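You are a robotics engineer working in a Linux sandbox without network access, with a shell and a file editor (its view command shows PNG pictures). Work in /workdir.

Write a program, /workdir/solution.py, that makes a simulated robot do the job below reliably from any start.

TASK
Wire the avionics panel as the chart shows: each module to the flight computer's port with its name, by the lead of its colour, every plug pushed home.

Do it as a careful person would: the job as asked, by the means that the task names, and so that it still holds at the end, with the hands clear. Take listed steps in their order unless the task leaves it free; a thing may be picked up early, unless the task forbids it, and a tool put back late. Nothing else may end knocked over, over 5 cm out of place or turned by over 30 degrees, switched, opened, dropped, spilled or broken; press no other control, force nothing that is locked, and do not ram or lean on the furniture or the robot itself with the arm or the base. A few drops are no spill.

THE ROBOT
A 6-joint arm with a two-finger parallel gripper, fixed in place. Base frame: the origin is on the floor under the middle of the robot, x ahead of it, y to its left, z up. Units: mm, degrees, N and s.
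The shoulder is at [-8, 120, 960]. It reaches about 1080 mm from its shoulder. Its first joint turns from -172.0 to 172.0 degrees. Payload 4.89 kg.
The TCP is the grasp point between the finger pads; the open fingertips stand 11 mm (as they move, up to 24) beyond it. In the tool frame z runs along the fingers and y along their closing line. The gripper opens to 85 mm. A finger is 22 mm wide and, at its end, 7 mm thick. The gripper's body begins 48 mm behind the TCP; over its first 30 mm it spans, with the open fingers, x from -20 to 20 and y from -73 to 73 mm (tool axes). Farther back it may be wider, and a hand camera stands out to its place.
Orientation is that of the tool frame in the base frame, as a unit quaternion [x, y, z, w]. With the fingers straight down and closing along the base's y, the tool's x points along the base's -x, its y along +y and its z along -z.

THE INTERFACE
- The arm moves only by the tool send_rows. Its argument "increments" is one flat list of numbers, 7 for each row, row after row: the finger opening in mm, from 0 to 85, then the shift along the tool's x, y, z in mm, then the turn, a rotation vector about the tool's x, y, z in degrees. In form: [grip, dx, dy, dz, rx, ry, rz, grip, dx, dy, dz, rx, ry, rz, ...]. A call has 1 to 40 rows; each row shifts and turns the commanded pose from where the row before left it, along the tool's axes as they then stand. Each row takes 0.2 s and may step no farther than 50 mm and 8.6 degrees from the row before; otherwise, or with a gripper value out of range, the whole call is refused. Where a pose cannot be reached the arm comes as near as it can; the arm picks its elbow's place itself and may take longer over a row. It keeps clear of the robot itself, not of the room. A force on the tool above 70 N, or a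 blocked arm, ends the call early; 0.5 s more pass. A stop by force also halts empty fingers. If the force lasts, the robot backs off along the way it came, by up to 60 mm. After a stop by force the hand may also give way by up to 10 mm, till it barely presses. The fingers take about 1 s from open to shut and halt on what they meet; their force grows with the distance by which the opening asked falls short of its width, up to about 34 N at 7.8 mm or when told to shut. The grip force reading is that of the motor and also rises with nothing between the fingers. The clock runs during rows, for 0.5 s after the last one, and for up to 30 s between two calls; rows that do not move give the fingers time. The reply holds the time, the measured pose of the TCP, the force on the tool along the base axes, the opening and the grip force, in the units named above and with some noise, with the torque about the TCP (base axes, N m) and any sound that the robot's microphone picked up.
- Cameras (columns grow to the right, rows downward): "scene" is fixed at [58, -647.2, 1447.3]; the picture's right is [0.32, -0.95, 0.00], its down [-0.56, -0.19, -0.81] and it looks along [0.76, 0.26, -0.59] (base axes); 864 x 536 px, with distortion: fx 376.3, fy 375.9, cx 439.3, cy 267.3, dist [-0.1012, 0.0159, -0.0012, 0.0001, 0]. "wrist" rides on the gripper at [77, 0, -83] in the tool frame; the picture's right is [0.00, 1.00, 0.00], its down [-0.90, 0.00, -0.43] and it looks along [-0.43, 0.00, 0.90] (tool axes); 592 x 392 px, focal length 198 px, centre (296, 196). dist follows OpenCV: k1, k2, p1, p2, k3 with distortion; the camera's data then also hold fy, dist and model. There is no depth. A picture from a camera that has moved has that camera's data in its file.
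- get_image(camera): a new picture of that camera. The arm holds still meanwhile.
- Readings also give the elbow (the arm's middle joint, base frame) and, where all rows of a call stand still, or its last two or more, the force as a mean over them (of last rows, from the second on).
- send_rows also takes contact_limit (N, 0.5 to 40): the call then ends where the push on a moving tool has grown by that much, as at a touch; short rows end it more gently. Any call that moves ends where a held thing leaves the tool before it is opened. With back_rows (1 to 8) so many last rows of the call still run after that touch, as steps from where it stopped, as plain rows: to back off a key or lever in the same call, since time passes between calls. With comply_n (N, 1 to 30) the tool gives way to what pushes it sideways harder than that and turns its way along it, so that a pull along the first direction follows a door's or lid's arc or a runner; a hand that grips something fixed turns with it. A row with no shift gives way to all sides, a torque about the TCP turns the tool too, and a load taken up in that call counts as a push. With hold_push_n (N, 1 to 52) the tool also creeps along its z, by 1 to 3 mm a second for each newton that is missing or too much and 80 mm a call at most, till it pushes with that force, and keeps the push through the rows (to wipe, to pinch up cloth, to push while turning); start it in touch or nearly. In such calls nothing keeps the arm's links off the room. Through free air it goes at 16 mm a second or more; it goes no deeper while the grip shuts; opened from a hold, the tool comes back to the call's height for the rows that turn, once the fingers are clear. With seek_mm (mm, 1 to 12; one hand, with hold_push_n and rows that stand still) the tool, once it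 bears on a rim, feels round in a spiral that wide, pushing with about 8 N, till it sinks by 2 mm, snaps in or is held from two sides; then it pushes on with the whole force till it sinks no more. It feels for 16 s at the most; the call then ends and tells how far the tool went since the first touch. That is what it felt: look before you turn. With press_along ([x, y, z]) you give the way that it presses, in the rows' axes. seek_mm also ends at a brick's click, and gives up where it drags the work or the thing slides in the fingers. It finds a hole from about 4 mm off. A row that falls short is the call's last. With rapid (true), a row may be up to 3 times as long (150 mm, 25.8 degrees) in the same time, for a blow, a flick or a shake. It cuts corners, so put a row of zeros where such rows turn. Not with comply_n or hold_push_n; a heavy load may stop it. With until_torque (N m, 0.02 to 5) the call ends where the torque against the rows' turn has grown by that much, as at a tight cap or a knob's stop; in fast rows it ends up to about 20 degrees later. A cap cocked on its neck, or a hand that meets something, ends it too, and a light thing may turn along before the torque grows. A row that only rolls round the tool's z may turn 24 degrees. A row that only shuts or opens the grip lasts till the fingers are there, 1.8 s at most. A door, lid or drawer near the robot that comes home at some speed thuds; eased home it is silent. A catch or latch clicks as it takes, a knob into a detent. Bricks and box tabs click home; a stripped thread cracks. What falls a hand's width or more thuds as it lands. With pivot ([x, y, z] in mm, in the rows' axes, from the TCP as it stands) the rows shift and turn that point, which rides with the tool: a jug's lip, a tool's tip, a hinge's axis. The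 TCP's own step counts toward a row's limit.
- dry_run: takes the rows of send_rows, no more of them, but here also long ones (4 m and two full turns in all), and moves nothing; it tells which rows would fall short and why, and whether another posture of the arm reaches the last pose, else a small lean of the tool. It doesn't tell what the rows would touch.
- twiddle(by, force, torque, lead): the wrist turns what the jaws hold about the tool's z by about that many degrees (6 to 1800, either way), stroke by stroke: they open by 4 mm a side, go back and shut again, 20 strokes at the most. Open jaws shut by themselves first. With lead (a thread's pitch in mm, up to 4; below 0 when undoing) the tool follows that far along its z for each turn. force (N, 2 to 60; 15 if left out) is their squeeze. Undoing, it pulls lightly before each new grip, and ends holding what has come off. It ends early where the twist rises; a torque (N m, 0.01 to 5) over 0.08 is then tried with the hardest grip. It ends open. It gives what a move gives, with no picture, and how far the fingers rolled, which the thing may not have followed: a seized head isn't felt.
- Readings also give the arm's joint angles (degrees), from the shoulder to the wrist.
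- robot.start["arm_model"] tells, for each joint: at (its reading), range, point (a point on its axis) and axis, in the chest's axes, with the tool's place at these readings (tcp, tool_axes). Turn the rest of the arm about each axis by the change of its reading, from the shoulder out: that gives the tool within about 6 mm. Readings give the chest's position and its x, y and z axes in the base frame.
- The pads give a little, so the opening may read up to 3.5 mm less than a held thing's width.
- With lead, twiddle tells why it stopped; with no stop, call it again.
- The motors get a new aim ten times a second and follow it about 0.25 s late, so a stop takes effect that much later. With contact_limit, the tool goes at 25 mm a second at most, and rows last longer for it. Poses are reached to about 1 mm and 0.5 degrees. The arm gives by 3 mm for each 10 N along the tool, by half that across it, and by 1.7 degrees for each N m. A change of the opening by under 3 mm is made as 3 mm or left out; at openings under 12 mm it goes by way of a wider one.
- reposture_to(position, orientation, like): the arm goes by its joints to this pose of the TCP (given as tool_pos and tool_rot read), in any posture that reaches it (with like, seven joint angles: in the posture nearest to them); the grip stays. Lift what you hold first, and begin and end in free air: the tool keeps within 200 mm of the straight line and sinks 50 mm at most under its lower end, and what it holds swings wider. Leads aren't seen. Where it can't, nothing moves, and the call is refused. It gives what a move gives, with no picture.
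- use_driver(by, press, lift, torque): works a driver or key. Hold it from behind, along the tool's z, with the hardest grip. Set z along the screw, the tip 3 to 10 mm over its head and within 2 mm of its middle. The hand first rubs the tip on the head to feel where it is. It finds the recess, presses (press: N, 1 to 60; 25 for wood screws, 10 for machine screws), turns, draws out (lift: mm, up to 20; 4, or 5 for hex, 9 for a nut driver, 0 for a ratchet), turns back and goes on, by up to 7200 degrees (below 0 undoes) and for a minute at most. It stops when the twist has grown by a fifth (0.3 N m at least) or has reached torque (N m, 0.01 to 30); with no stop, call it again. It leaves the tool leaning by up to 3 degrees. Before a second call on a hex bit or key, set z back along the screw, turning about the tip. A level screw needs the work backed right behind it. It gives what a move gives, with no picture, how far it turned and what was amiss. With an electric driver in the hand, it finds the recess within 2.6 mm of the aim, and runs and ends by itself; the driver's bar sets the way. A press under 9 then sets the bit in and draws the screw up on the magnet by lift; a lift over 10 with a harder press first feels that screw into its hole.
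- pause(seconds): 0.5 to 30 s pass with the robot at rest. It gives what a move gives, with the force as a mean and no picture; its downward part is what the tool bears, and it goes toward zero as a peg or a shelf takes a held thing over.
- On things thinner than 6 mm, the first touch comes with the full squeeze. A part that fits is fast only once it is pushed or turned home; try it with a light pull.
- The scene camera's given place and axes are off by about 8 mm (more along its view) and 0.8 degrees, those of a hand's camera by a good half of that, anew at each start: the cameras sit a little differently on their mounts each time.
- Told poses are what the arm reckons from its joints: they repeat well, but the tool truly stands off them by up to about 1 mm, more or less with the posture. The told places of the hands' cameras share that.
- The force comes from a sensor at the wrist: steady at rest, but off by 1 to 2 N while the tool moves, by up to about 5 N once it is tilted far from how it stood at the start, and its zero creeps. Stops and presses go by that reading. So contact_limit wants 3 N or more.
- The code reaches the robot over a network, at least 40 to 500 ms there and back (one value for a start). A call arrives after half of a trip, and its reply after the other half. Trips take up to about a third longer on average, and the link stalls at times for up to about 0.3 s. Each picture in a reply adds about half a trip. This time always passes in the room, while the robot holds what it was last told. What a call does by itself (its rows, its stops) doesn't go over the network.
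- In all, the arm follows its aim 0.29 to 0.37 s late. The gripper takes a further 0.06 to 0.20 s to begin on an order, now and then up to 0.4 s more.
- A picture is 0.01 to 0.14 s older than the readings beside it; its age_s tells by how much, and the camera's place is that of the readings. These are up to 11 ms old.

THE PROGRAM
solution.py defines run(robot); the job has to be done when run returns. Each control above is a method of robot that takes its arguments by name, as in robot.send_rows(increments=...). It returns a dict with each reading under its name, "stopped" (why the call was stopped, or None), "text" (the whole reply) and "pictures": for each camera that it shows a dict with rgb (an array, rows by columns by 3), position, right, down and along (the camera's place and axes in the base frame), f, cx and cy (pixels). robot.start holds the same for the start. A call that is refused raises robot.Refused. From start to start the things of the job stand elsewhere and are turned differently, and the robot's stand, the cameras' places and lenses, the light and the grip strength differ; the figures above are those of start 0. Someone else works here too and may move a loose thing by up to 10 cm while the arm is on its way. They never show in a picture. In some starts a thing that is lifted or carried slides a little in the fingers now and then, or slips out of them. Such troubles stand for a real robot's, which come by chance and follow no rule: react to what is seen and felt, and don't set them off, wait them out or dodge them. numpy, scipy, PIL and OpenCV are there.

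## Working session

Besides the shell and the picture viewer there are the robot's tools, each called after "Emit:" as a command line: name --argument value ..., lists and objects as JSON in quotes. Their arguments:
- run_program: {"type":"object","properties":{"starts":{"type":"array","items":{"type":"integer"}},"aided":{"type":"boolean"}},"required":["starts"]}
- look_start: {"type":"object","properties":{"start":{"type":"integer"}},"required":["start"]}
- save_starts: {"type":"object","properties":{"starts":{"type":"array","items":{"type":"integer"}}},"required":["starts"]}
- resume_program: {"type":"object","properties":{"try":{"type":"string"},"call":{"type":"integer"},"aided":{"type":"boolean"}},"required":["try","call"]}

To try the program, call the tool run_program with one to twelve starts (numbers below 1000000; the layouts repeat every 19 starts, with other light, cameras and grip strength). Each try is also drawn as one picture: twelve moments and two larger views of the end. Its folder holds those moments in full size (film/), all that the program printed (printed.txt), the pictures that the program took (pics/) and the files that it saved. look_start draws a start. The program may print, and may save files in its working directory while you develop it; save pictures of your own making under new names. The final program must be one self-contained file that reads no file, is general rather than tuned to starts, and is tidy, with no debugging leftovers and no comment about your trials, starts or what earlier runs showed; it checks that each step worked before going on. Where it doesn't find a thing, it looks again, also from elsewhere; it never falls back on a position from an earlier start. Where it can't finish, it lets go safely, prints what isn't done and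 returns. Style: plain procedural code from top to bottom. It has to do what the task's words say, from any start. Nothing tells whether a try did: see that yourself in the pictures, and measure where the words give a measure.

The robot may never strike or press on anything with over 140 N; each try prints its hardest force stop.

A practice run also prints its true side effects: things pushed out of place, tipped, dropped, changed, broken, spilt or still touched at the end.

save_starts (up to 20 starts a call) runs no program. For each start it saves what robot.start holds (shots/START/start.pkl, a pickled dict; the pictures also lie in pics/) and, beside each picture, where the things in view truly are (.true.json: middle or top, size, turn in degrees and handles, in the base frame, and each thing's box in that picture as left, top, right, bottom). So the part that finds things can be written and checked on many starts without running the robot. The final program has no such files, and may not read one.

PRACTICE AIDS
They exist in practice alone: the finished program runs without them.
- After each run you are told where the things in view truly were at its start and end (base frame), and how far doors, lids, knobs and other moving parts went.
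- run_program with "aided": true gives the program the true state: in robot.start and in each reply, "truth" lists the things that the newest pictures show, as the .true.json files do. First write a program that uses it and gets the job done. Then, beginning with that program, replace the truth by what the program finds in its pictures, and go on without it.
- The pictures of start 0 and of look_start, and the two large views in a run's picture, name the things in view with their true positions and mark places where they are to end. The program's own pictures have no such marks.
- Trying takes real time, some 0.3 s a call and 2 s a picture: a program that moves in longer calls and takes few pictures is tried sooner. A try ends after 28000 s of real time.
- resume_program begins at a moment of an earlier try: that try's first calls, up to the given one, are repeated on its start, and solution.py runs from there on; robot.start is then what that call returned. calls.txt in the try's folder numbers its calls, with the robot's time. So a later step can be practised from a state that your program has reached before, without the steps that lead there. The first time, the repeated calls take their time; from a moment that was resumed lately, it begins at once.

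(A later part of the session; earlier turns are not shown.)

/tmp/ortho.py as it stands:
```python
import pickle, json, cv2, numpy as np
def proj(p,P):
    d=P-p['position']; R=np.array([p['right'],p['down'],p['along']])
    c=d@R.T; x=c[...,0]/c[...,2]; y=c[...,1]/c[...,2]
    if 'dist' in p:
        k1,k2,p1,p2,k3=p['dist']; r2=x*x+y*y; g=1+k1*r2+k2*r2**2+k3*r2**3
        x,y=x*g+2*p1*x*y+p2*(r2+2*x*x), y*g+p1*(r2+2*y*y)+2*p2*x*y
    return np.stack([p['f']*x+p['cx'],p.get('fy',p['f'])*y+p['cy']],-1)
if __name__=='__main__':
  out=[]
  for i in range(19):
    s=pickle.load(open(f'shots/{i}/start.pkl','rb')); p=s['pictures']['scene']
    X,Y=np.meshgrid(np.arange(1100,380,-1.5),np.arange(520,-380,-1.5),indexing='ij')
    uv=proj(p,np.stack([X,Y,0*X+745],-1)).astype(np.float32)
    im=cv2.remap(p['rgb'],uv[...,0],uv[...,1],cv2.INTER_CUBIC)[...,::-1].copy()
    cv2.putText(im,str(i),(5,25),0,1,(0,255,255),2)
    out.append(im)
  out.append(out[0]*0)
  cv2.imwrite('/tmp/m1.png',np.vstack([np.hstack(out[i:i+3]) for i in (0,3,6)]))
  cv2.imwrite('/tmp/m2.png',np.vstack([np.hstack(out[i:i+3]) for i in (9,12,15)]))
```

View /tmp/m1.png

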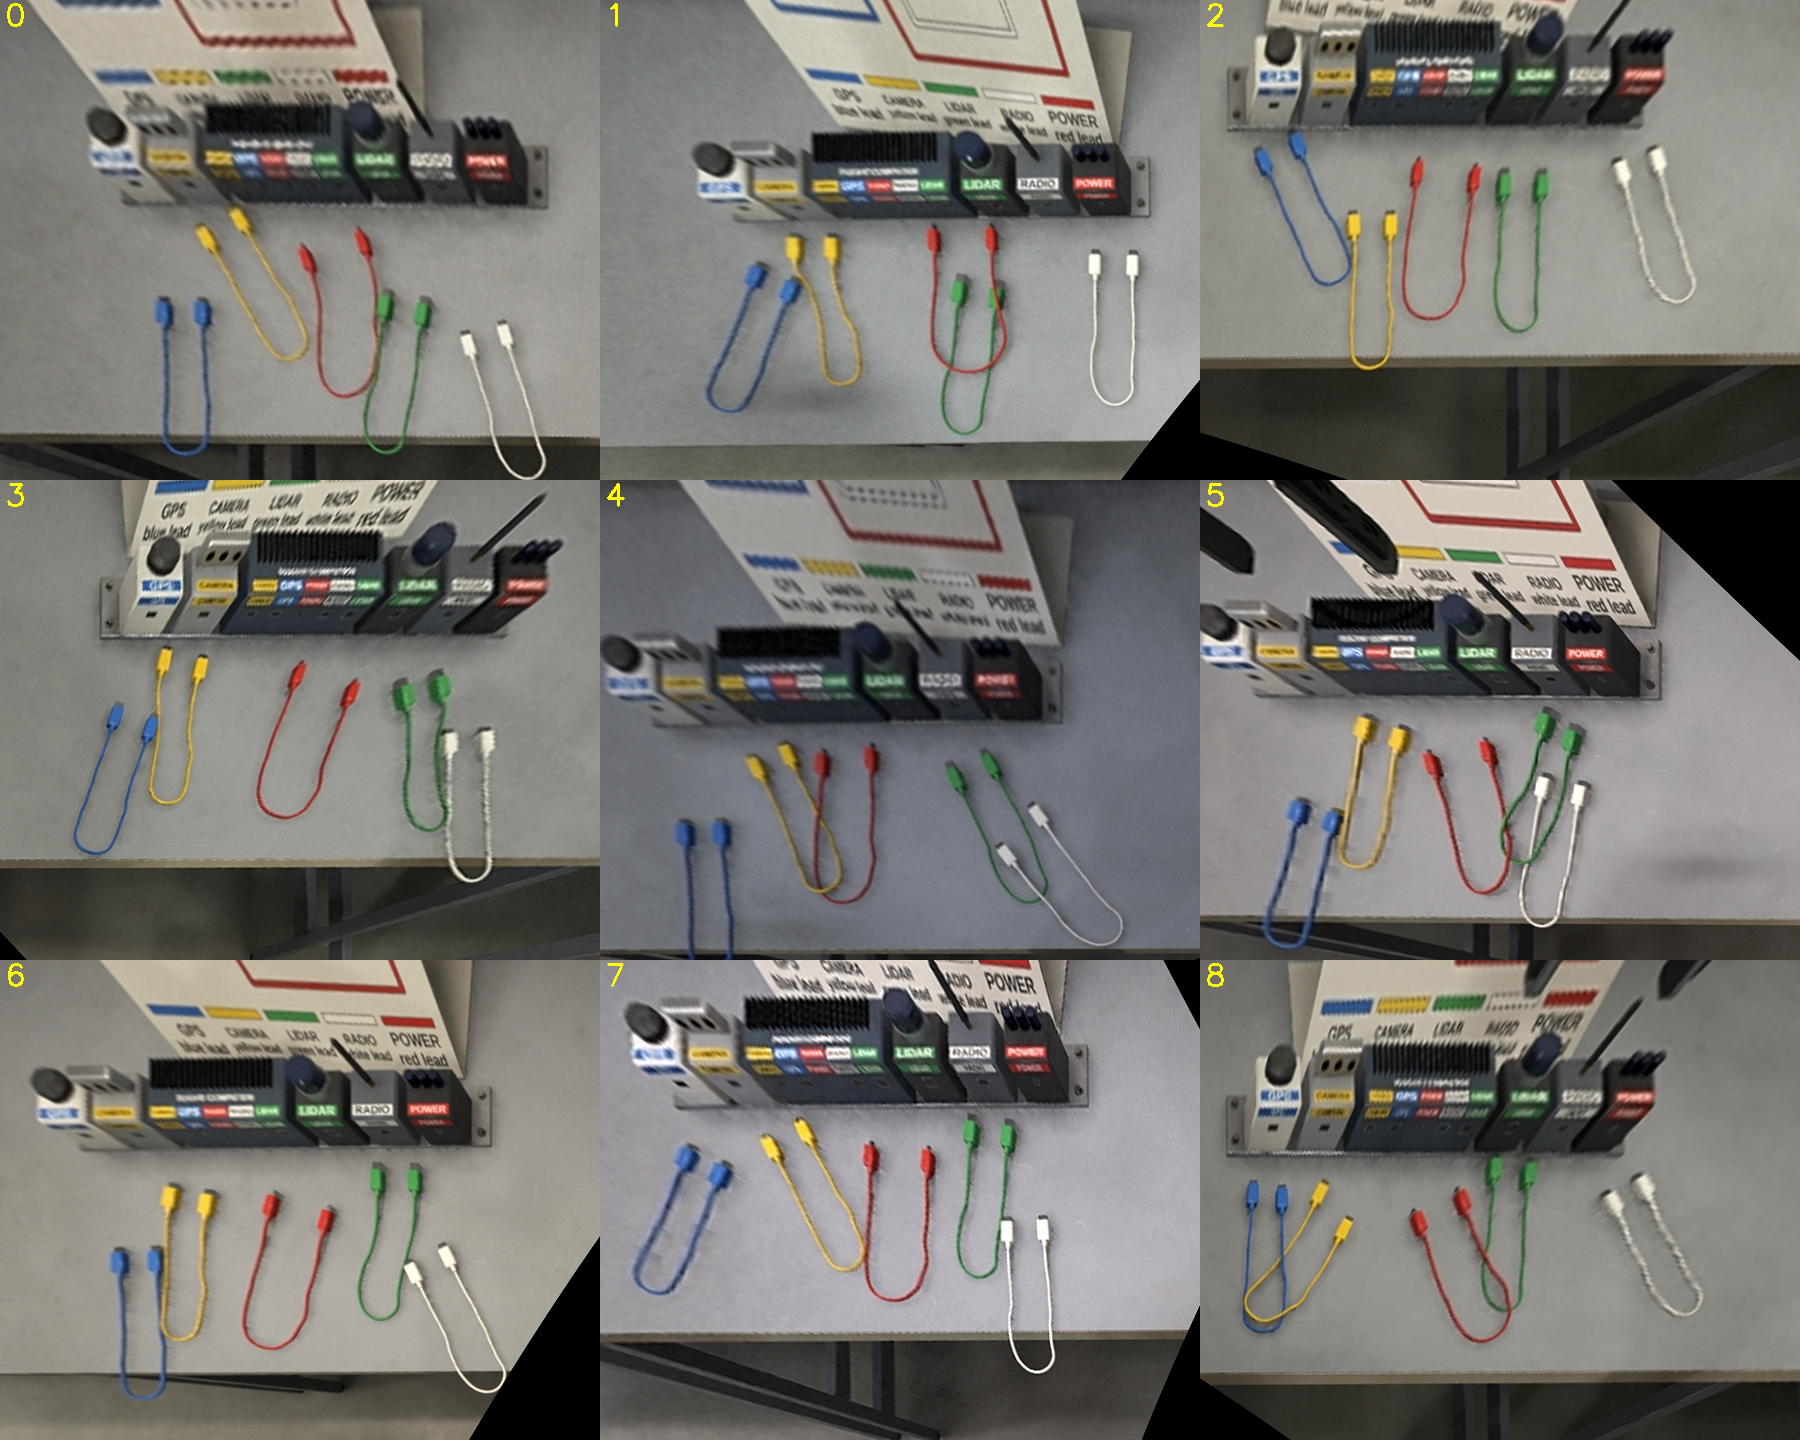

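View /tmp/m2.png

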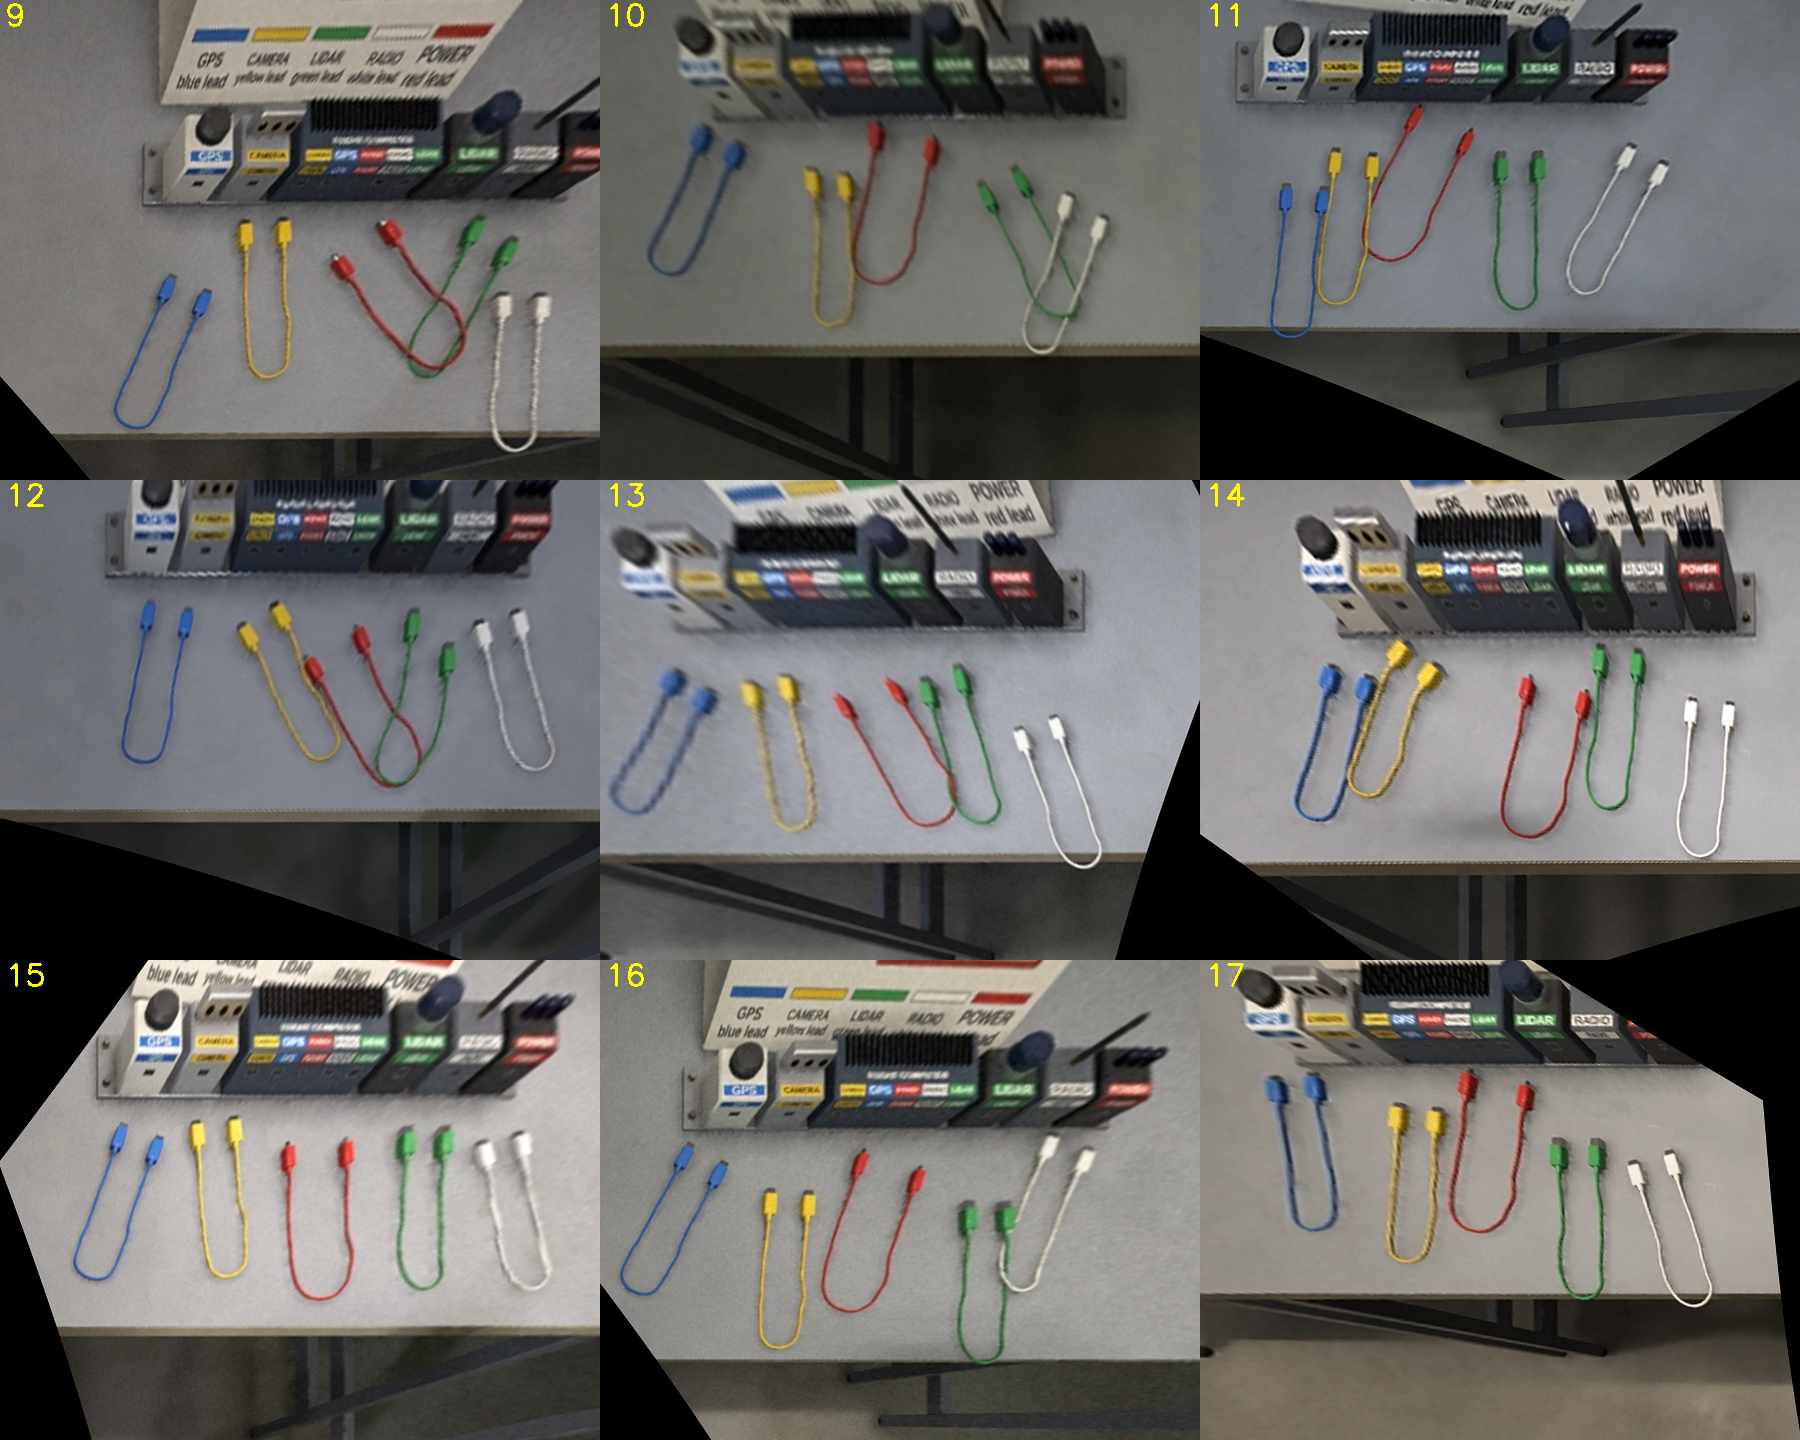

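```bash
cd /workdir; cat > solution.py <<'E'
import numpy as np, pickle, cv2
from scipy.spatial.transform import Rotation as Rot

S = {}
def pose(r):
    return np.array(r['tool_pos'],float), Rot.from_quat(r['tool_rot']).as_matrix()
def down(yaw=0, pitch=0):
    return Rot.from_euler('z',yaw,degrees=True).as_matrix() @ Rot.from_euler('y',-pitch,degrees=True).as_matrix() @ np.diag([-1.,1,-1])
def move(robot,p,R,grip,step=40,**kw):
    p0,R0=S['p'],S['R']; p=np.array(p,float)
    rv=Rot.from_matrix(R0.T@R).as_rotvec(degrees=True)
    n=max(1,int(np.ceil(max(np.linalg.norm(p-p0)/step,np.linalg.norm(rv)/8))))
    rows=[];Rc=R0
    for i in range(n):
        rows+= [grip,*(Rc.T@(p-p0)/n),*(rv/n)]
        Rc=Rc@Rot.from_rotvec(rv/n,degrees=True).as_matrix()
    r=robot.send_rows(increments=[float(x) for x in rows],**kw)
    S['p'],S['R']=p,R
    print('move',p,'->',r['tool_pos'],r['tool_rot'],r['stopped'],r['clock'],r['width'],list(r.get('pictures',{}).keys()))
    return r
def run(robot):
    S['p'],S['R']=pose(robot.start)
    print(robot.start.get('truth'))
    print([a for a in dir(robot) if not a.startswith('_')])
    out=[]
    r=move(robot,[600,0,1000],down(),85); print(r['text'])
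    r=robot.get_image(camera='wrist'); print(r['text']); print(r.keys()); out.append(r)
    move(robot,[700,0,900],down(),85); out.append(robot.get_image(camera='wrist'))
    for y in (240,160,80,0,-80,-160,-240):
        move(robot,[730,y,800],down(0,30),85); out.append(robot.get_image(camera='wrist'))
    move(robot,[625,195,800],down(0,0),85); out.append(robot.get_image(camera='wrist'))
    move(robot,[625,195,800],down(0,0),17); out.append(robot.get_image(camera='wrist'))
    move(robot,[625,-130,790],down(0,-25),85); out.append(robot.get_image(camera='wrist'))
    move(robot,[700,41,790],down(0,-25),85); out.append(robot.get_image(camera='wrist'))
    out.append(robot.get_image(camera='scene'))
    pickle.dump(out,open('out.pkl','wb'))
E
```

```text
(no output)
```

Emit:
run_program --starts '[0]' --aided true

```text
start 0: the program ran to its end; ended at 31 s after 27 calls; force stops 0; side effects: none; picture: runs/002_start0/film.png
truly, at the start (base frame, mm): blue lead middle [500.0, 224.0, 742.0]; blue plug middle [625.0, 251.0, 745.0], turned -91.0 degrees; blue plug middle [625.0, 195.0, 745.0], turned -91.0 degrees; yellow lead middle [637.0, 103.0, 743.0]; yellow plug middle [733.0, 188.0, 745.0], turned -61.0 degrees; yellow plug middle [760.0, 139.0, 745.0], turned -61.0 degrees; green lead middle [506.0, -78.0, 743.0]; green plug middle [636.0, -75.0, 746.0], turned -101.0 degrees; green plug middle [625.0, -130.0, 746.0], turned -101.0 degrees; white lead middle [467.0, -257.0, 742.0]; white plug middle [580.0, -196.0, 745.0], turned -74.0 degrees; white plug middle [595.0, -250.0, 745.0], turned -74.0 degrees; red lead middle [589.0, -16.0, 743.0]; red plug middle [703.0, 41.0, 746.0], turned -73.0 degrees; red plug middle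 [728.0, -41.0, 746.0], turned -73.0 degrees
truly, at the end (base frame, mm): blue lead middle [500.0, 224.0, 742.0]; blue plug middle [625.0, 251.0, 745.0], turned -91.0 degrees; blue plug middle [625.0, 195.0, 745.0], turned -91.0 degrees; yellow lead middle [637.0, 103.0, 743.0]; yellow plug middle [733.0, 188.0, 745.0], turned -61.0 degrees; green lead middle [506.0, -78.0, 743.0]; green plug middle [636.0, -75.0, 746.0], turned -101.0 degrees; green plug middle [625.0, -130.0, 746.0], turned -101.0 degrees; white lead middle [467.0, -257.0, 742.0]; white plug middle [580.0, -196.0, 745.0], turned -74.0 degrees; white plug middle [595.0, -250.0, 745.0], turned -74.0 degrees; red lead middle [589.0, -16.0, 743.0]; red plug middle [703.0, 41.0, 746.0], turned -73.0 degrees; red plug middle [728.0, -41.0, 746.0], turned -73.0 degrees; wiring chart middle [974.0, 81.0, 873.0], turned -89.0 degrees
.0, 745.0], [555.0, -203.0, 745.0]], 'top_z': 745.0}, {'name': 'white plug', 'centre': [580.0, -196.0, 745.0], 'size': [17.0, 10.0, 39.0], 'yaw': -74.0, 'tilt': 90, 'foot_top_z': [740.0, 750.0]}, {'name': 'white plug', 'centre': [595.0, -250.0, 745.0], 'size': [17.0, 10.0, 39.0], 'yaw': -74.0, 'tilt': 90, 'foot_top_z': [740.0, 750.0]}, {'name': 'red lead', 'centre': [589.0, -16.0, 743.0], 'corners': [[510.0, 13.0, 742.0], [516.0, -40.0, 742.0], [703.0, -49.0, 746.0], [679.0, 34.0, 746.0]], 'top_z': 746.0}, {'name': 'red plug', 'centre': [703.0, 41.0, 746.0], 'size': [13.0, 12.0, 40.0], 'yaw': -73.0, 'tilt': 90, 'foot_top_z': [740.0, 752.0]}, {'name': 'red plug', 'centre': [728.0, -41.0, 746.0], 'size': [13.0, 12.0, 40.0], 'yaw': -73.0, 'tilt': 90, 'foot_top_z': [740.0, 752.0]}]
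['Refused', 'start']
move [ 600.    0. 1000.] -> [600.1, -0.7, 1000.3] [0.0, 1.0, 0.001, -0.002] None 3.0 85.1 []
clock: 3.0
tool_pos: [600.1, -0.7, 1000.3]
tool_rot: [0.0, 1.0, 0.001, -0.002]
ft_force: [-0.1, -0.1, 0.0]
torque: [-0.01, 0.0, -0.01]
width: 85.1
grasp_force: 0.1
joint angles: [-14.4, 7.7, 0.0, 103.0, 110.5, 90.0, -14.4]
elbow: [117.1, -7.9, 1380.9]
joints allow a turn about the tool's z of: [190.0, -160.0]
chest position: [0.1, 0.1, 959.9]
chest axes: [[1.0, -0.0001, 0.0], [0.0001, 1.0, 0.0], [0.0, 0.0, 1.0]]
taken
dict_keys(['stopped', 'text', 'taken', 'truth', 'pictures'])
move [700.   0. 900.] -> [699.4, 0.0, 899.7] [0.0, 1.0, -0.001, -0.003] None 5.1 85.1 []
move [730. 240. 800.] -> [729.6, 240.0, 800.1] [-0.001, 0.967, 0.0, 0.256] None 7.8 85.1 []
move [730. 160. 800.] -> [729.8, 159.6, 800.1] [0.0, 0.966, 0.002, 0.258] None 9.5 85.1 []
move [730.  80. 800.] -> [729.5, 79.9, 799.7] [0.0, 0.966, 0.002, 0.257] None 11.2 85.1 []
move [730.   0. 800.] -> [729.6, -0.2, 799.9] [0.0, 0.966, 0.002, 0.257] None 12.9 85.1 []
move [730. -80. 800.] -> [729.7, -80.6, 800.0] [0.0, 0.966, 0.002, 0.257] None 14.6 85.1 []
move [ 730. -160.  800.] -> [729.7, -160.2, 800.2] [0.0, 0.966, 0.002, 0.257] None 16.3 85.1 []
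move [ 730. -240.  800.] -> [729.4, -239.8, 799.8] [0.0, 0.966, 0.002, 0.257] None 18.0 85.1 []
move [625. 195. 800.] -> [624.8, 194.4, 799.9] [0.001, 1.0, 0.0, 0.001] None 21.6 85.1 []
move [625. 195. 800.] -> [624.8, 194.3, 799.9] [0.001, 1.0, 0.002, 0.001] None 24.3 16.7 []
move [ 625. -130.  790.] -> [624.4, -131.0, 789.6] [0.002, 0.976, 0.001, -0.217] None 27.4 85.1 []
move [700.  41. 790.] -> [699.7, 41.0, 789.5] [0.002, 0.976, -0.002, -0.217] None 29.6 85.1 []
```

```bash
cd /workdir; ls -R runs/002_start0 | head -70; cat runs/002_start0/calls.txt | cut -c1-150 | head; python3 -c "
import pickle,cv2,numpy as np
o=pickle.load(open('runs/002_start0/out.pkl','rb'))
print(o[0]['truth'][-3:])
ims=[cv2.resize(x['pictures']['wrist']['rgb'][...,::-1],None,fx=1.5,fy=1.5,interpolation=cv2.INTER_CUBIC) for x in o[:-1]]
cv2.imwrite('/tmp/m1.png',np.vstack([np.hstack([ims[i],ims[j]]) for i,j in ((0,1),(2,4),(5,7))]))
cv2.imwrite('/tmp/m2.png',np.vstack([np.hstack([ims[i],ims[j]]) for i,j in ((9,10),(11,12))]))
"
```

```text
runs/002_start0:
calls.txt
film
film.png
out.pkl
pics
printed.txt
solution.py

runs/002_start0/film:
00_0s.png
01_5s.png
02_5s.png
03_11s.png
04_16s.png
05_16s.png
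06_22s.png
07_22s.png
08_27s.png
09_30s.png
10_30s.png
11_31s.png

runs/002_start0/pics:
000_scene.json
000_scene.png
000_wrist.json
000_wrist.png
002_wrist.json
002_wrist.png
005_wrist.json
005_wrist.png
007_wrist.json
007_wrist.png
009_wrist.json
009_wrist.png
012_wrist.json
012_wrist.png
014_wrist.json
014_wrist.png
016_wrist.json
016_wrist.png
019_wrist.json
019_wrist.png
021_wrist.json
021_wrist.png
024_wrist.json
024_wrist.png
026_wrist.json
026_wrist.png
029_wrist.json
029_wrist.png
031_wrist.json
031_wrist.png
032_scene.json
032_scene.png
1 3.0 s send_rows
2 3.3 s get_image
3 5.1 s send_rows
4 5.4 s get_image
5 7.8 s send_rows
6 8.1 s get_image
7 9.5 s send_rows
8 9.8 s get_image
9 11.2 s send_rows
10 11.5 s get_image
[{'name': 'red plug', 'centre': [703.0, 41.0, 746.0], 'size': [13.0, 12.0, 40.0], 'yaw': -73.0, 'tilt': 90, 'foot_top_z': [740.0, 752.0]}, {'name': 'red plug', 'centre': [728.0, -41.0, 746.0], 'size': [13.0, 12.0, 40.0], 'yaw': -73.0, 'tilt': 90, 'foot_top_z': [740.0, 752.0]}, {'name': 'wiring chart', 'centre': [974.0, 81.0, 873.0], 'size': [420.0, 193.0, 265.0], 'yaw': -89.0, 'tilt': 0, 'foot_top_z': [740.0, 1005.0]}]
```

View /tmp/m1.png

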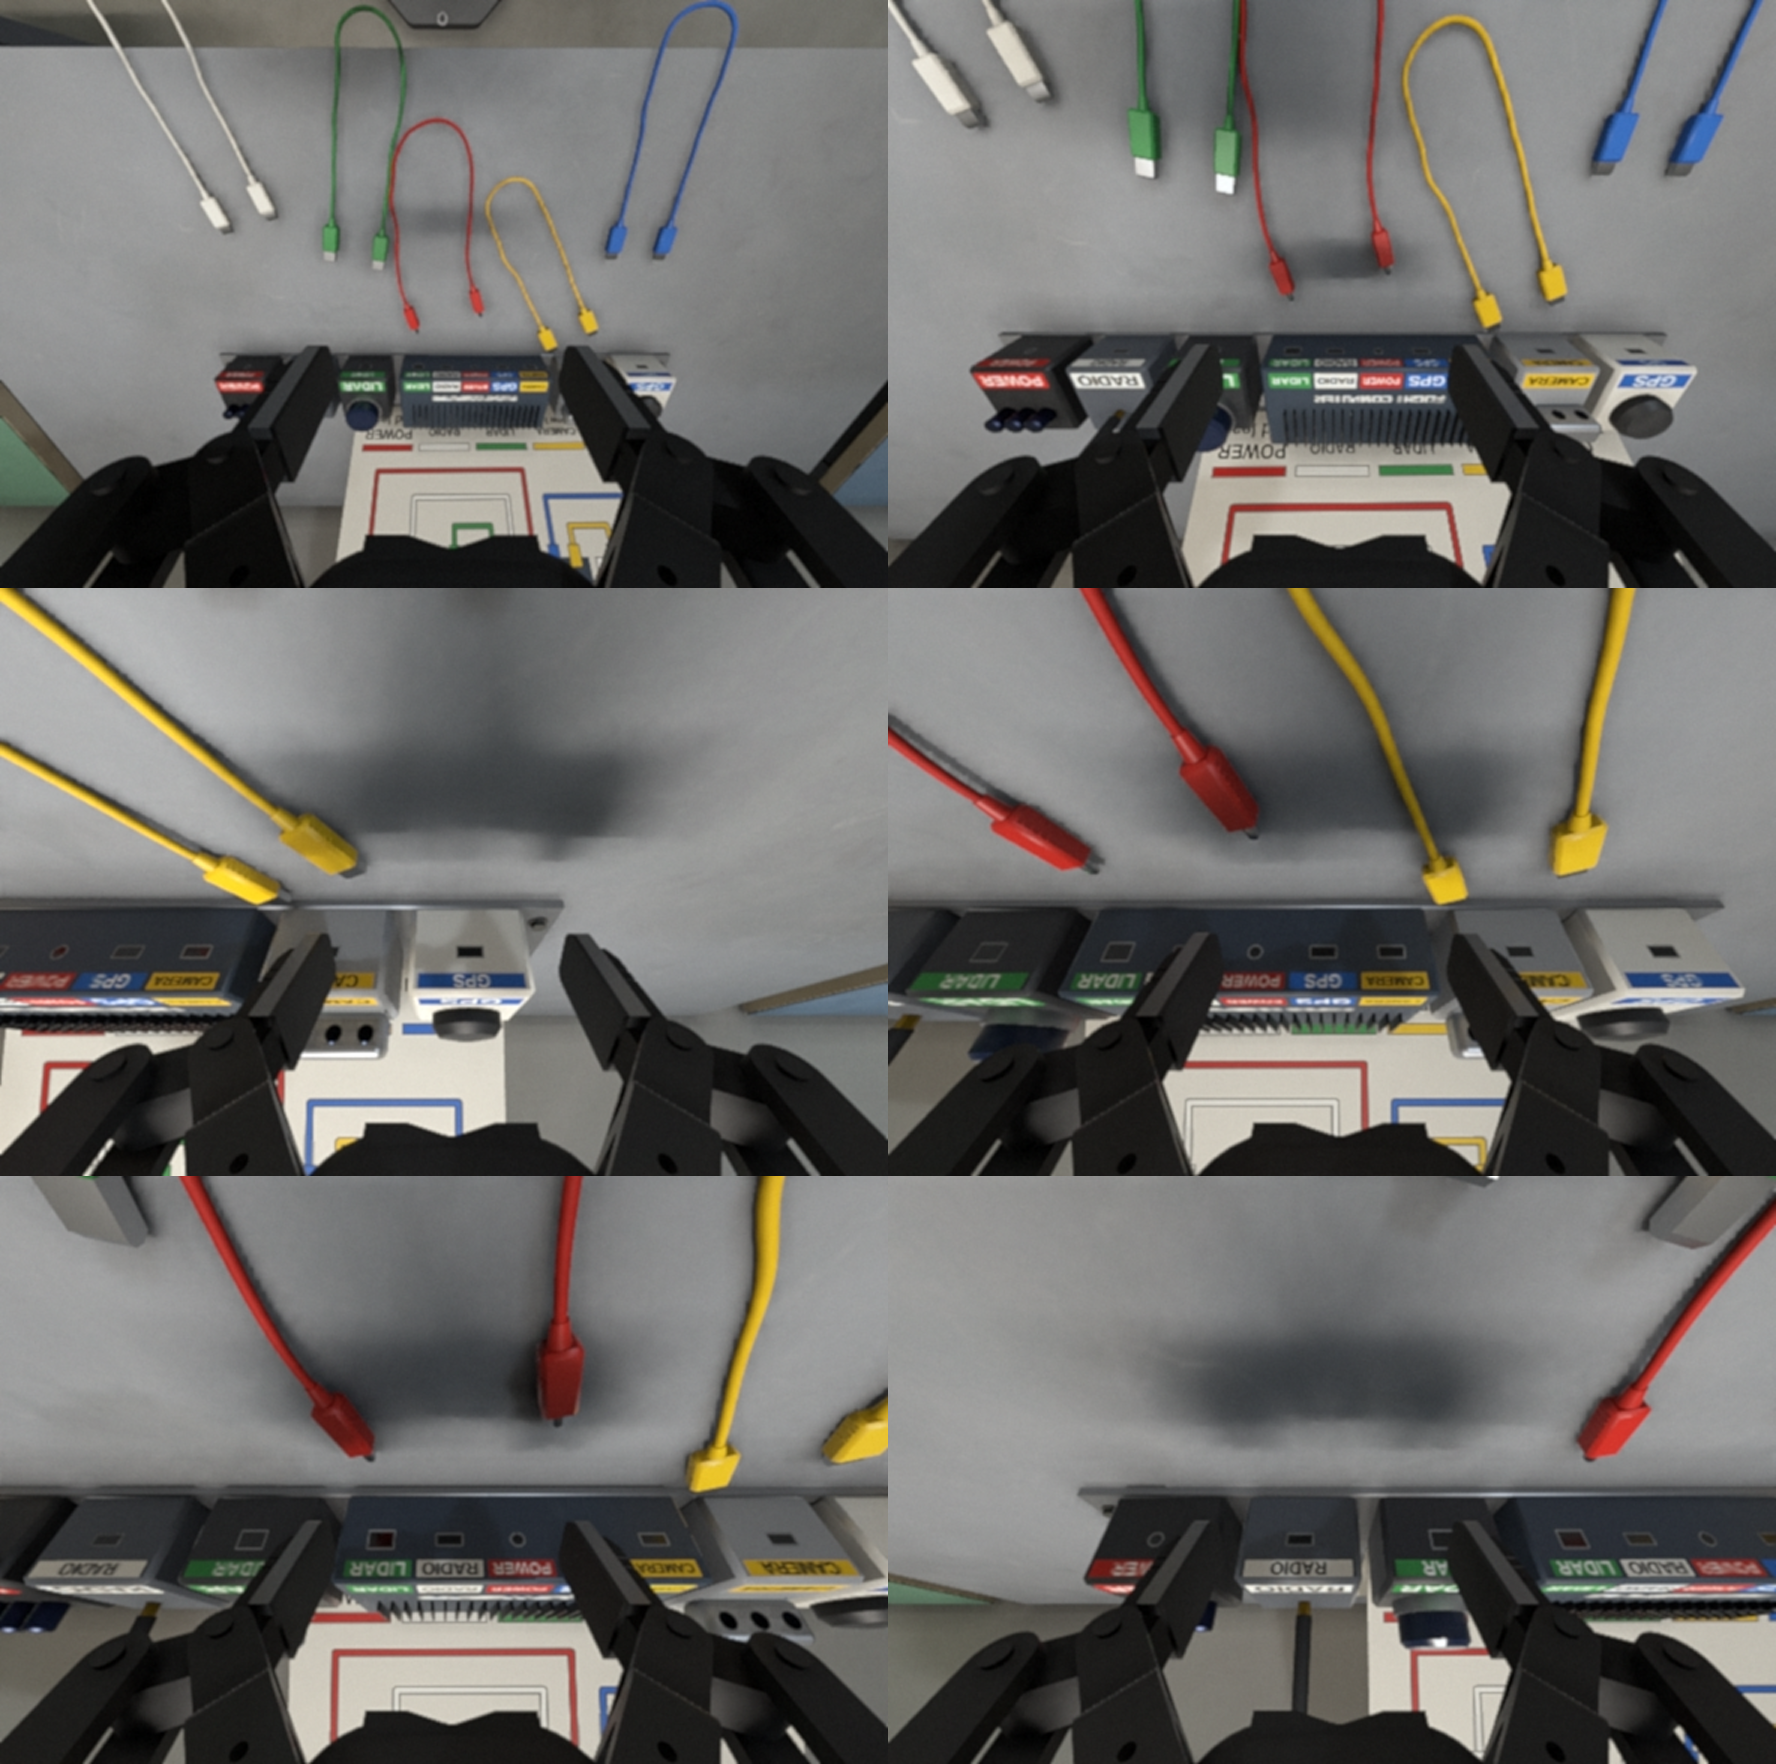

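View /tmp/m2.png

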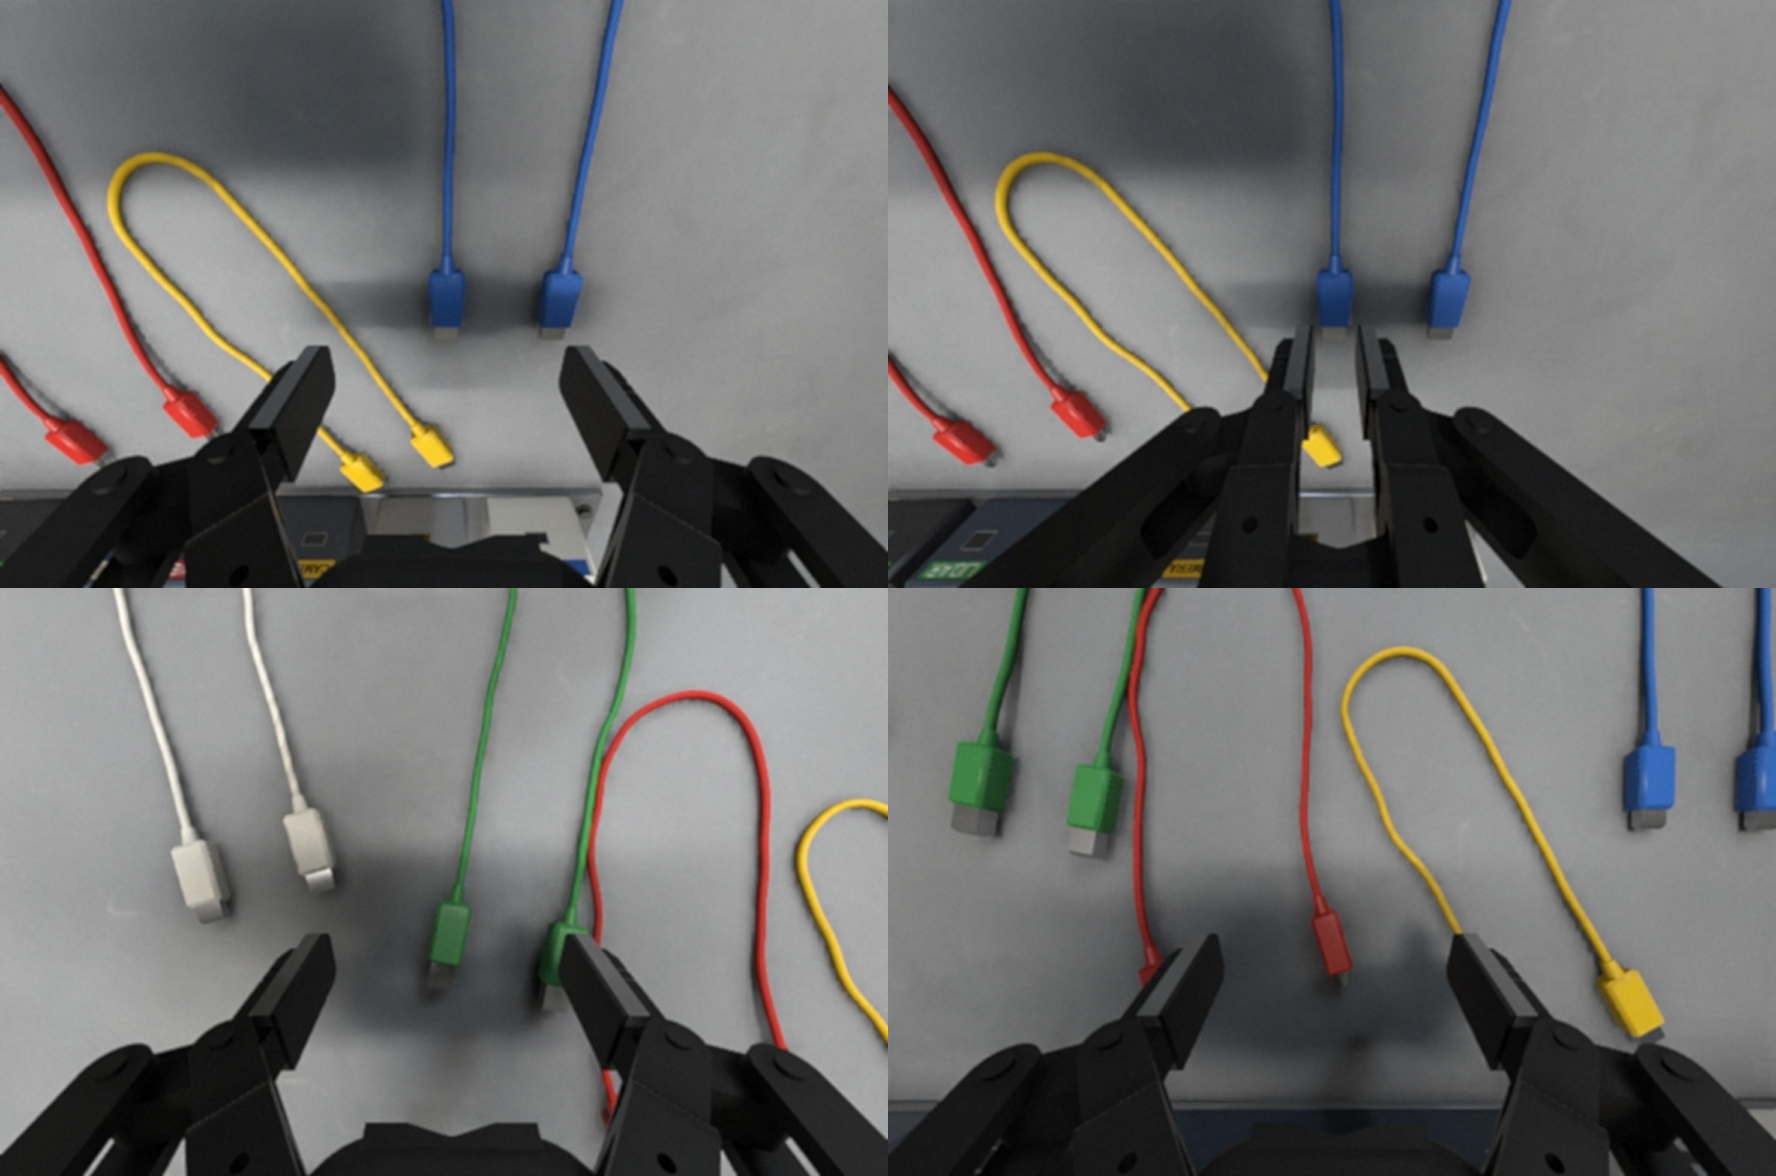

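```bash
cd /workdir; mkdir -p dev; cp /tmp/ortho.py dev/ortho.py; cat > dev/r1.py <<'E'
import pickle,cv2,numpy as np
from ortho import proj
o=pickle.load(open('/workdir/runs/002_start0/out.pkl','rb'))
ps=[x['pictures']['wrist'] for x in o[:-1]]
def ray(p,u,v):
    d=p['along']+p['right']*(u-p['cx'])/p['f']+p['down']*(v-p['cy'])/p['f']; return d/np.linalg.norm(d)
def tri(obs):
    A=0;b=0
    for p,u,v in obs:
        d=ray(p,u,v);M=np.eye(3)-np.outer(d,d);A=A+M;b=b+M@p['position']
    return np.linalg.solve(A,b)
print('gps',tri([(ps[2],469/1.5,(951-588)/1.5),(ps[4],(1662-888)/1.5,(951-588)/1.5),(ps[1],(1637-888)/1.5,351/1.5)]))
print('pwr fc',tri([(ps[2],59/1.5,(951-588)/1.5),(ps[4],(1255-888)/1.5,(951-588)/1.5),(ps[5],517/1.5,(1539-1176)/1.5)]))
out=[]
for p in ps[2:9]:
    Z,Y=np.meshgrid(np.arange(810,735,-1/3),np.arange(300,-280,-1/3),indexing='ij')
    uv=proj(p,np.stack([0*Z+796,Y,Z],-1)).astype(np.float32)
    out.append(cv2.remap(p['rgb'],uv[...,0],uv[...,1],cv2.INTER_CUBIC)[...,::-1])
cv2.imwrite('/tmp/m1.png',np.vstack(out))
E
cd dev; python3 r1.py
```

```text
gps [772.42429032 255.81972181 773.93205508]
pwr fc [770.6916224   38.88816002 773.42001589]
```

View /tmp/m1.png

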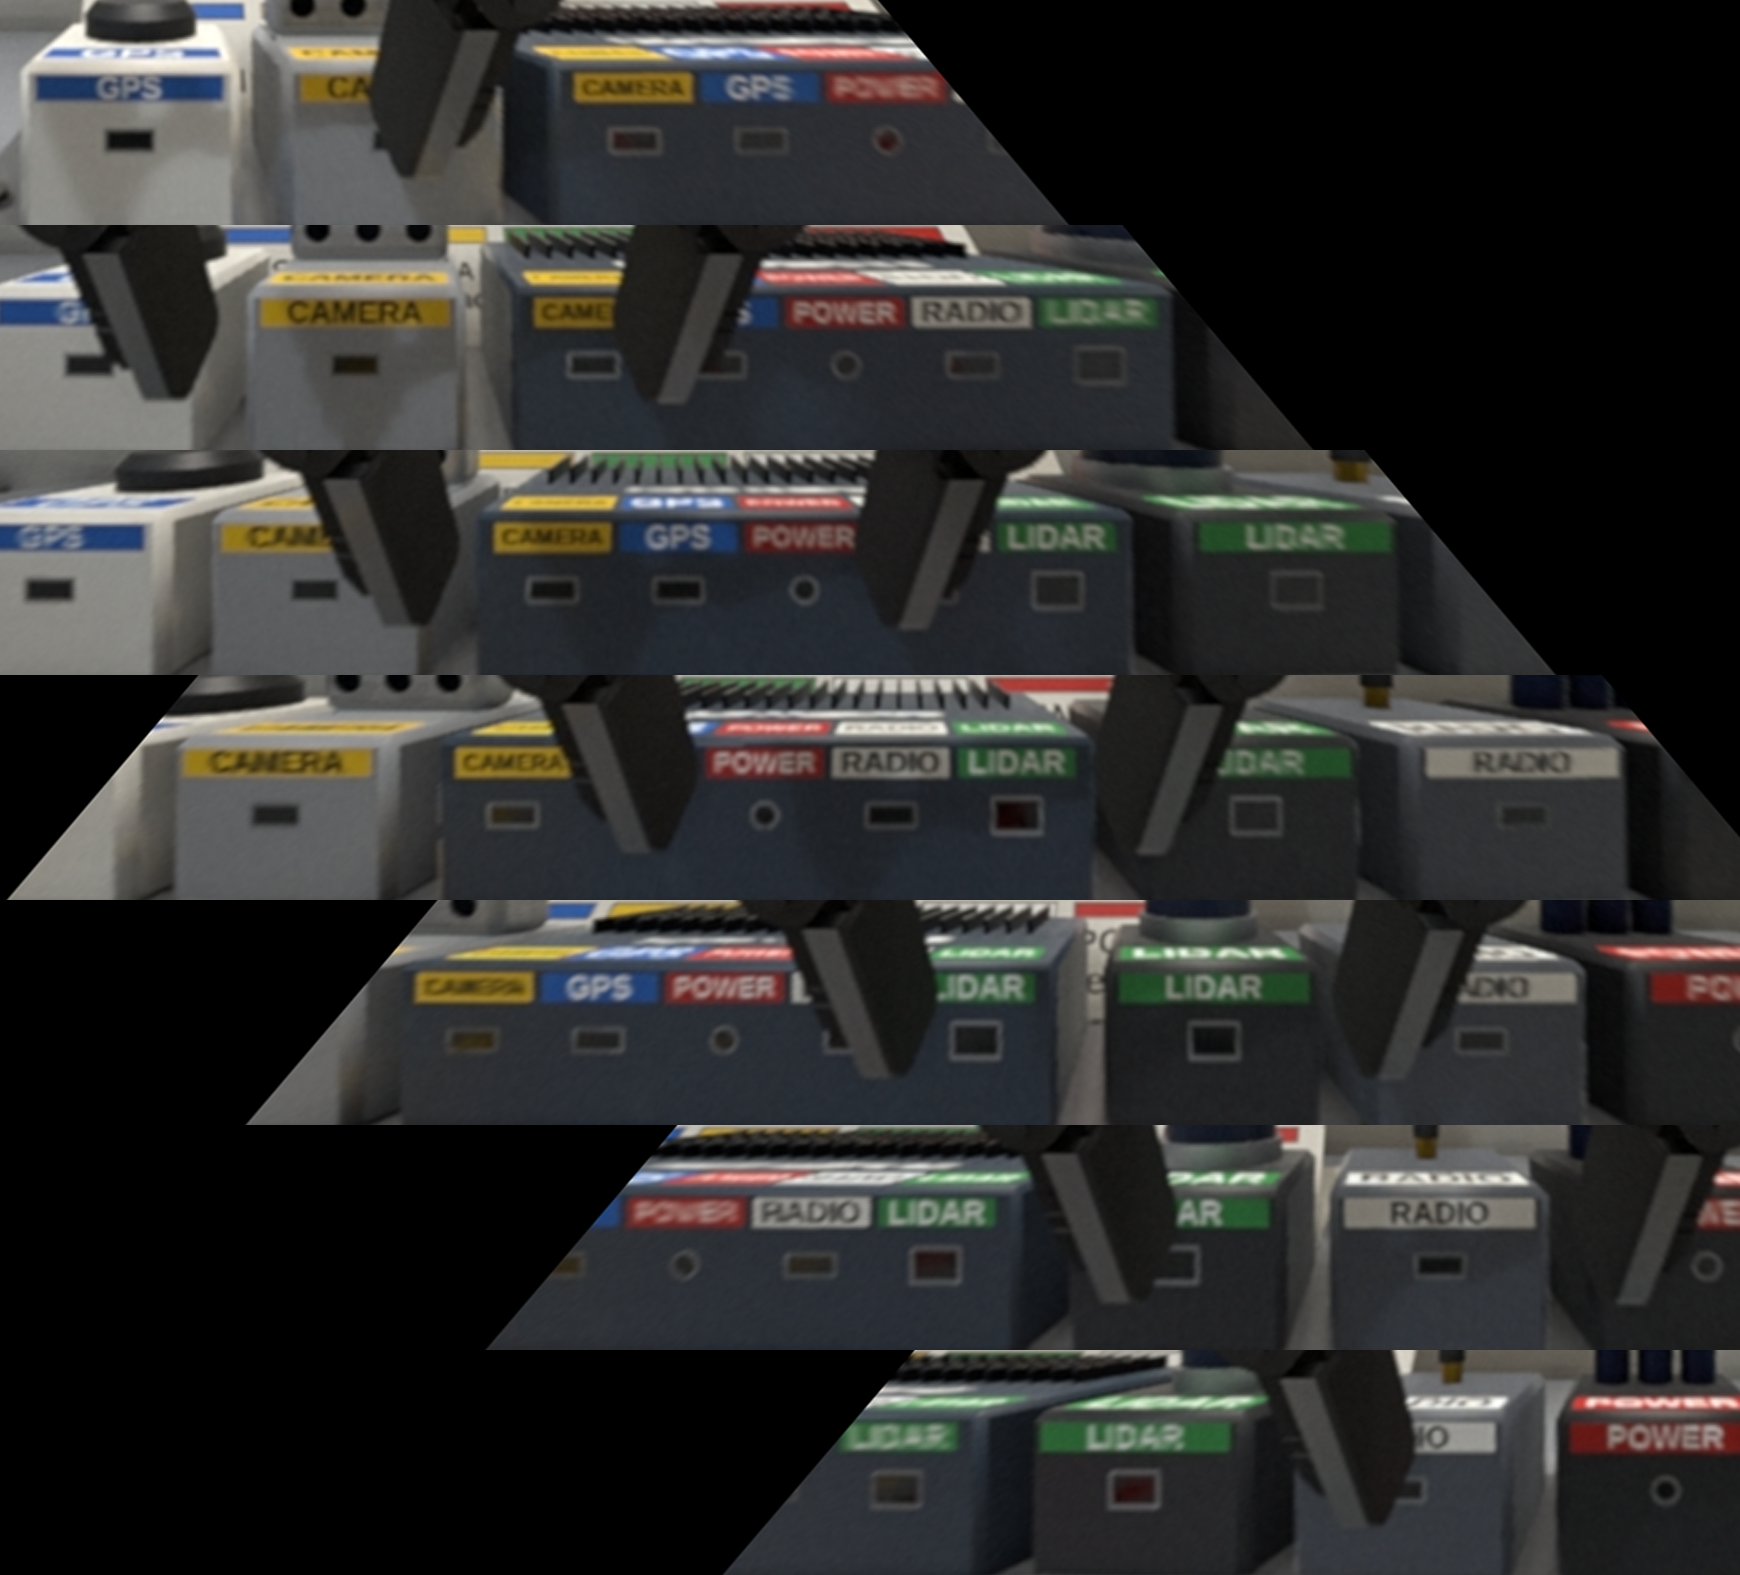

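```bash
cd /workdir; cat > dev/lib0.py <<'E'
import numpy as np, pickle, cv2, time
from scipy.spatial.transform import Rotation as Rot
S = {}
def pose(r):
    return np.array(r['tool_pos'],float), Rot.from_quat(r['tool_rot']).as_matrix()
def down(yaw=0, pitch=0, roll=0):
    return Rot.from_euler('ZYX',[yaw,-pitch,roll],degrees=True).as_matrix() @ np.diag([-1.,1,-1])
def show(tag,r):
    p,R=pose(r); e=Rot.from_matrix(R@np.diag([-1.,1,-1])).as_euler('ZYX',degrees=True)
    print(tag,'->',r['tool_pos'],np.round(e,2),'F',r['ft_force'],'T',r['torque'],'w',r['width'],r['grasp_force'],r['stopped'],'t',r['clock'],[l for l in r['text'].split('\n') if l.split(':')[0] not in ('clock','tool_pos','tool_rot','ft_force','torque','width','grasp_force','joint angles','elbow','chest position','chest axes',"joints allow a turn about the tool's z of")])
def move(robot,p,R,grip,step=40,wait=0,**kw):
    p0,R0=S['p'],S['R']; p=np.array(p,float)
    rv=Rot.from_matrix(R0.T@R).as_rotvec(degrees=True)
    n=max(1,int(np.ceil(max(np.linalg.norm(p-p0)/step,np.linalg.norm(rv)/8))))
    rows=[];Rc=R0
    for i in range(n):
        rows+= [grip,*(Rc.T@(p-p0)/n),*(rv/n)]
        Rc=Rc@Rot.from_rotvec(rv/n,degrees=True).as_matrix()
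    rows+=[grip,0,0,0,0,0,0]*wait
    r=robot.send_rows(increments=[float(x) for x in rows],**kw)
    S['p'],S['R']=p,R
    if r['stopped'] or 'hold_push_n' in kw: S['p'],S['R']=pose(r)
    S['r']=r
    show(f'move {np.round(p,1)}',r)
    return r
def snap(robot,out,cam='wrist'):
    r=robot.get_image(camera=cam); d=dict(S['r']); d['pictures']=r['pictures']; d['truth']=r.get('truth'); out.append(d); return d
E
cat > solution.py <<'E'
import sys; sys.path.insert(0,'/workdir/dev')
from lib0 import *
def run(robot):
    t0=time.time()
    S['p'],S['R']=pose(robot.start)
    out=[]
    move(robot,[600,0,1000],down(),85)
    for p,a in [((730,250,800),(0,30,0)),((730,170,800),(0,30,0)),((740,80,790),(0,40,0)),((740,0,790),(0,40,0)),((740,-90,790),(0,40,0)),((740,-170,790),(0,40,0)),((740,-250,790),(0,40,0)),
                ((730,-200,810),(30,20,0)),((730,-60,810),(-30,20,0)),((700,0,830),(45,30,0)),((700,60,830),(-45,30,0)),((720,160,820),(30,20,20)),((720,100,820),(0,30,-25)),((720,30,820),(0,30,25)),
                ((740,40,830),(0,0,0)),((760,40,860),(0,0,0)),((790,40,900),(0,-15,0)),((680,40,820),(0,45,0)),((780,160,880),(0,0,0)),((780,-150,900),(0,0,0))]:
        move(robot,p,down(*a),85,wait=1); snap(robot,out)
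    move(robot,[680,-150,820],down(),85)
    for g in (85,50,40,32,25,17,13,0):
        move(robot,[700,-150,775],down(),g,wait=5); snap(robot,out)
        move(robot,[700,-150,745],down(),g,step=1,contact_limit=4)
        show('pause',robot.pause(seconds=0.5))
    move(robot,[740,-150,800],down(),0,wait=2)
    for y in (-170,40,250):
        move(robot,[740,y,800],down(),0,wait=2)
        move(robot,[750,y,790],down(),0,wait=2)
        move(robot,[785,y,790],down(),0,step=1,contact_limit=4)
        show('pause',robot.pause(seconds=0.5)); snap(robot,out)
        move(robot,[740,y,800],down(),0,wait=2)
    pickle.dump(out,open('out.pkl','wb'))
    print('real',time.time()-t0)
E
```

```text
(no output)
```

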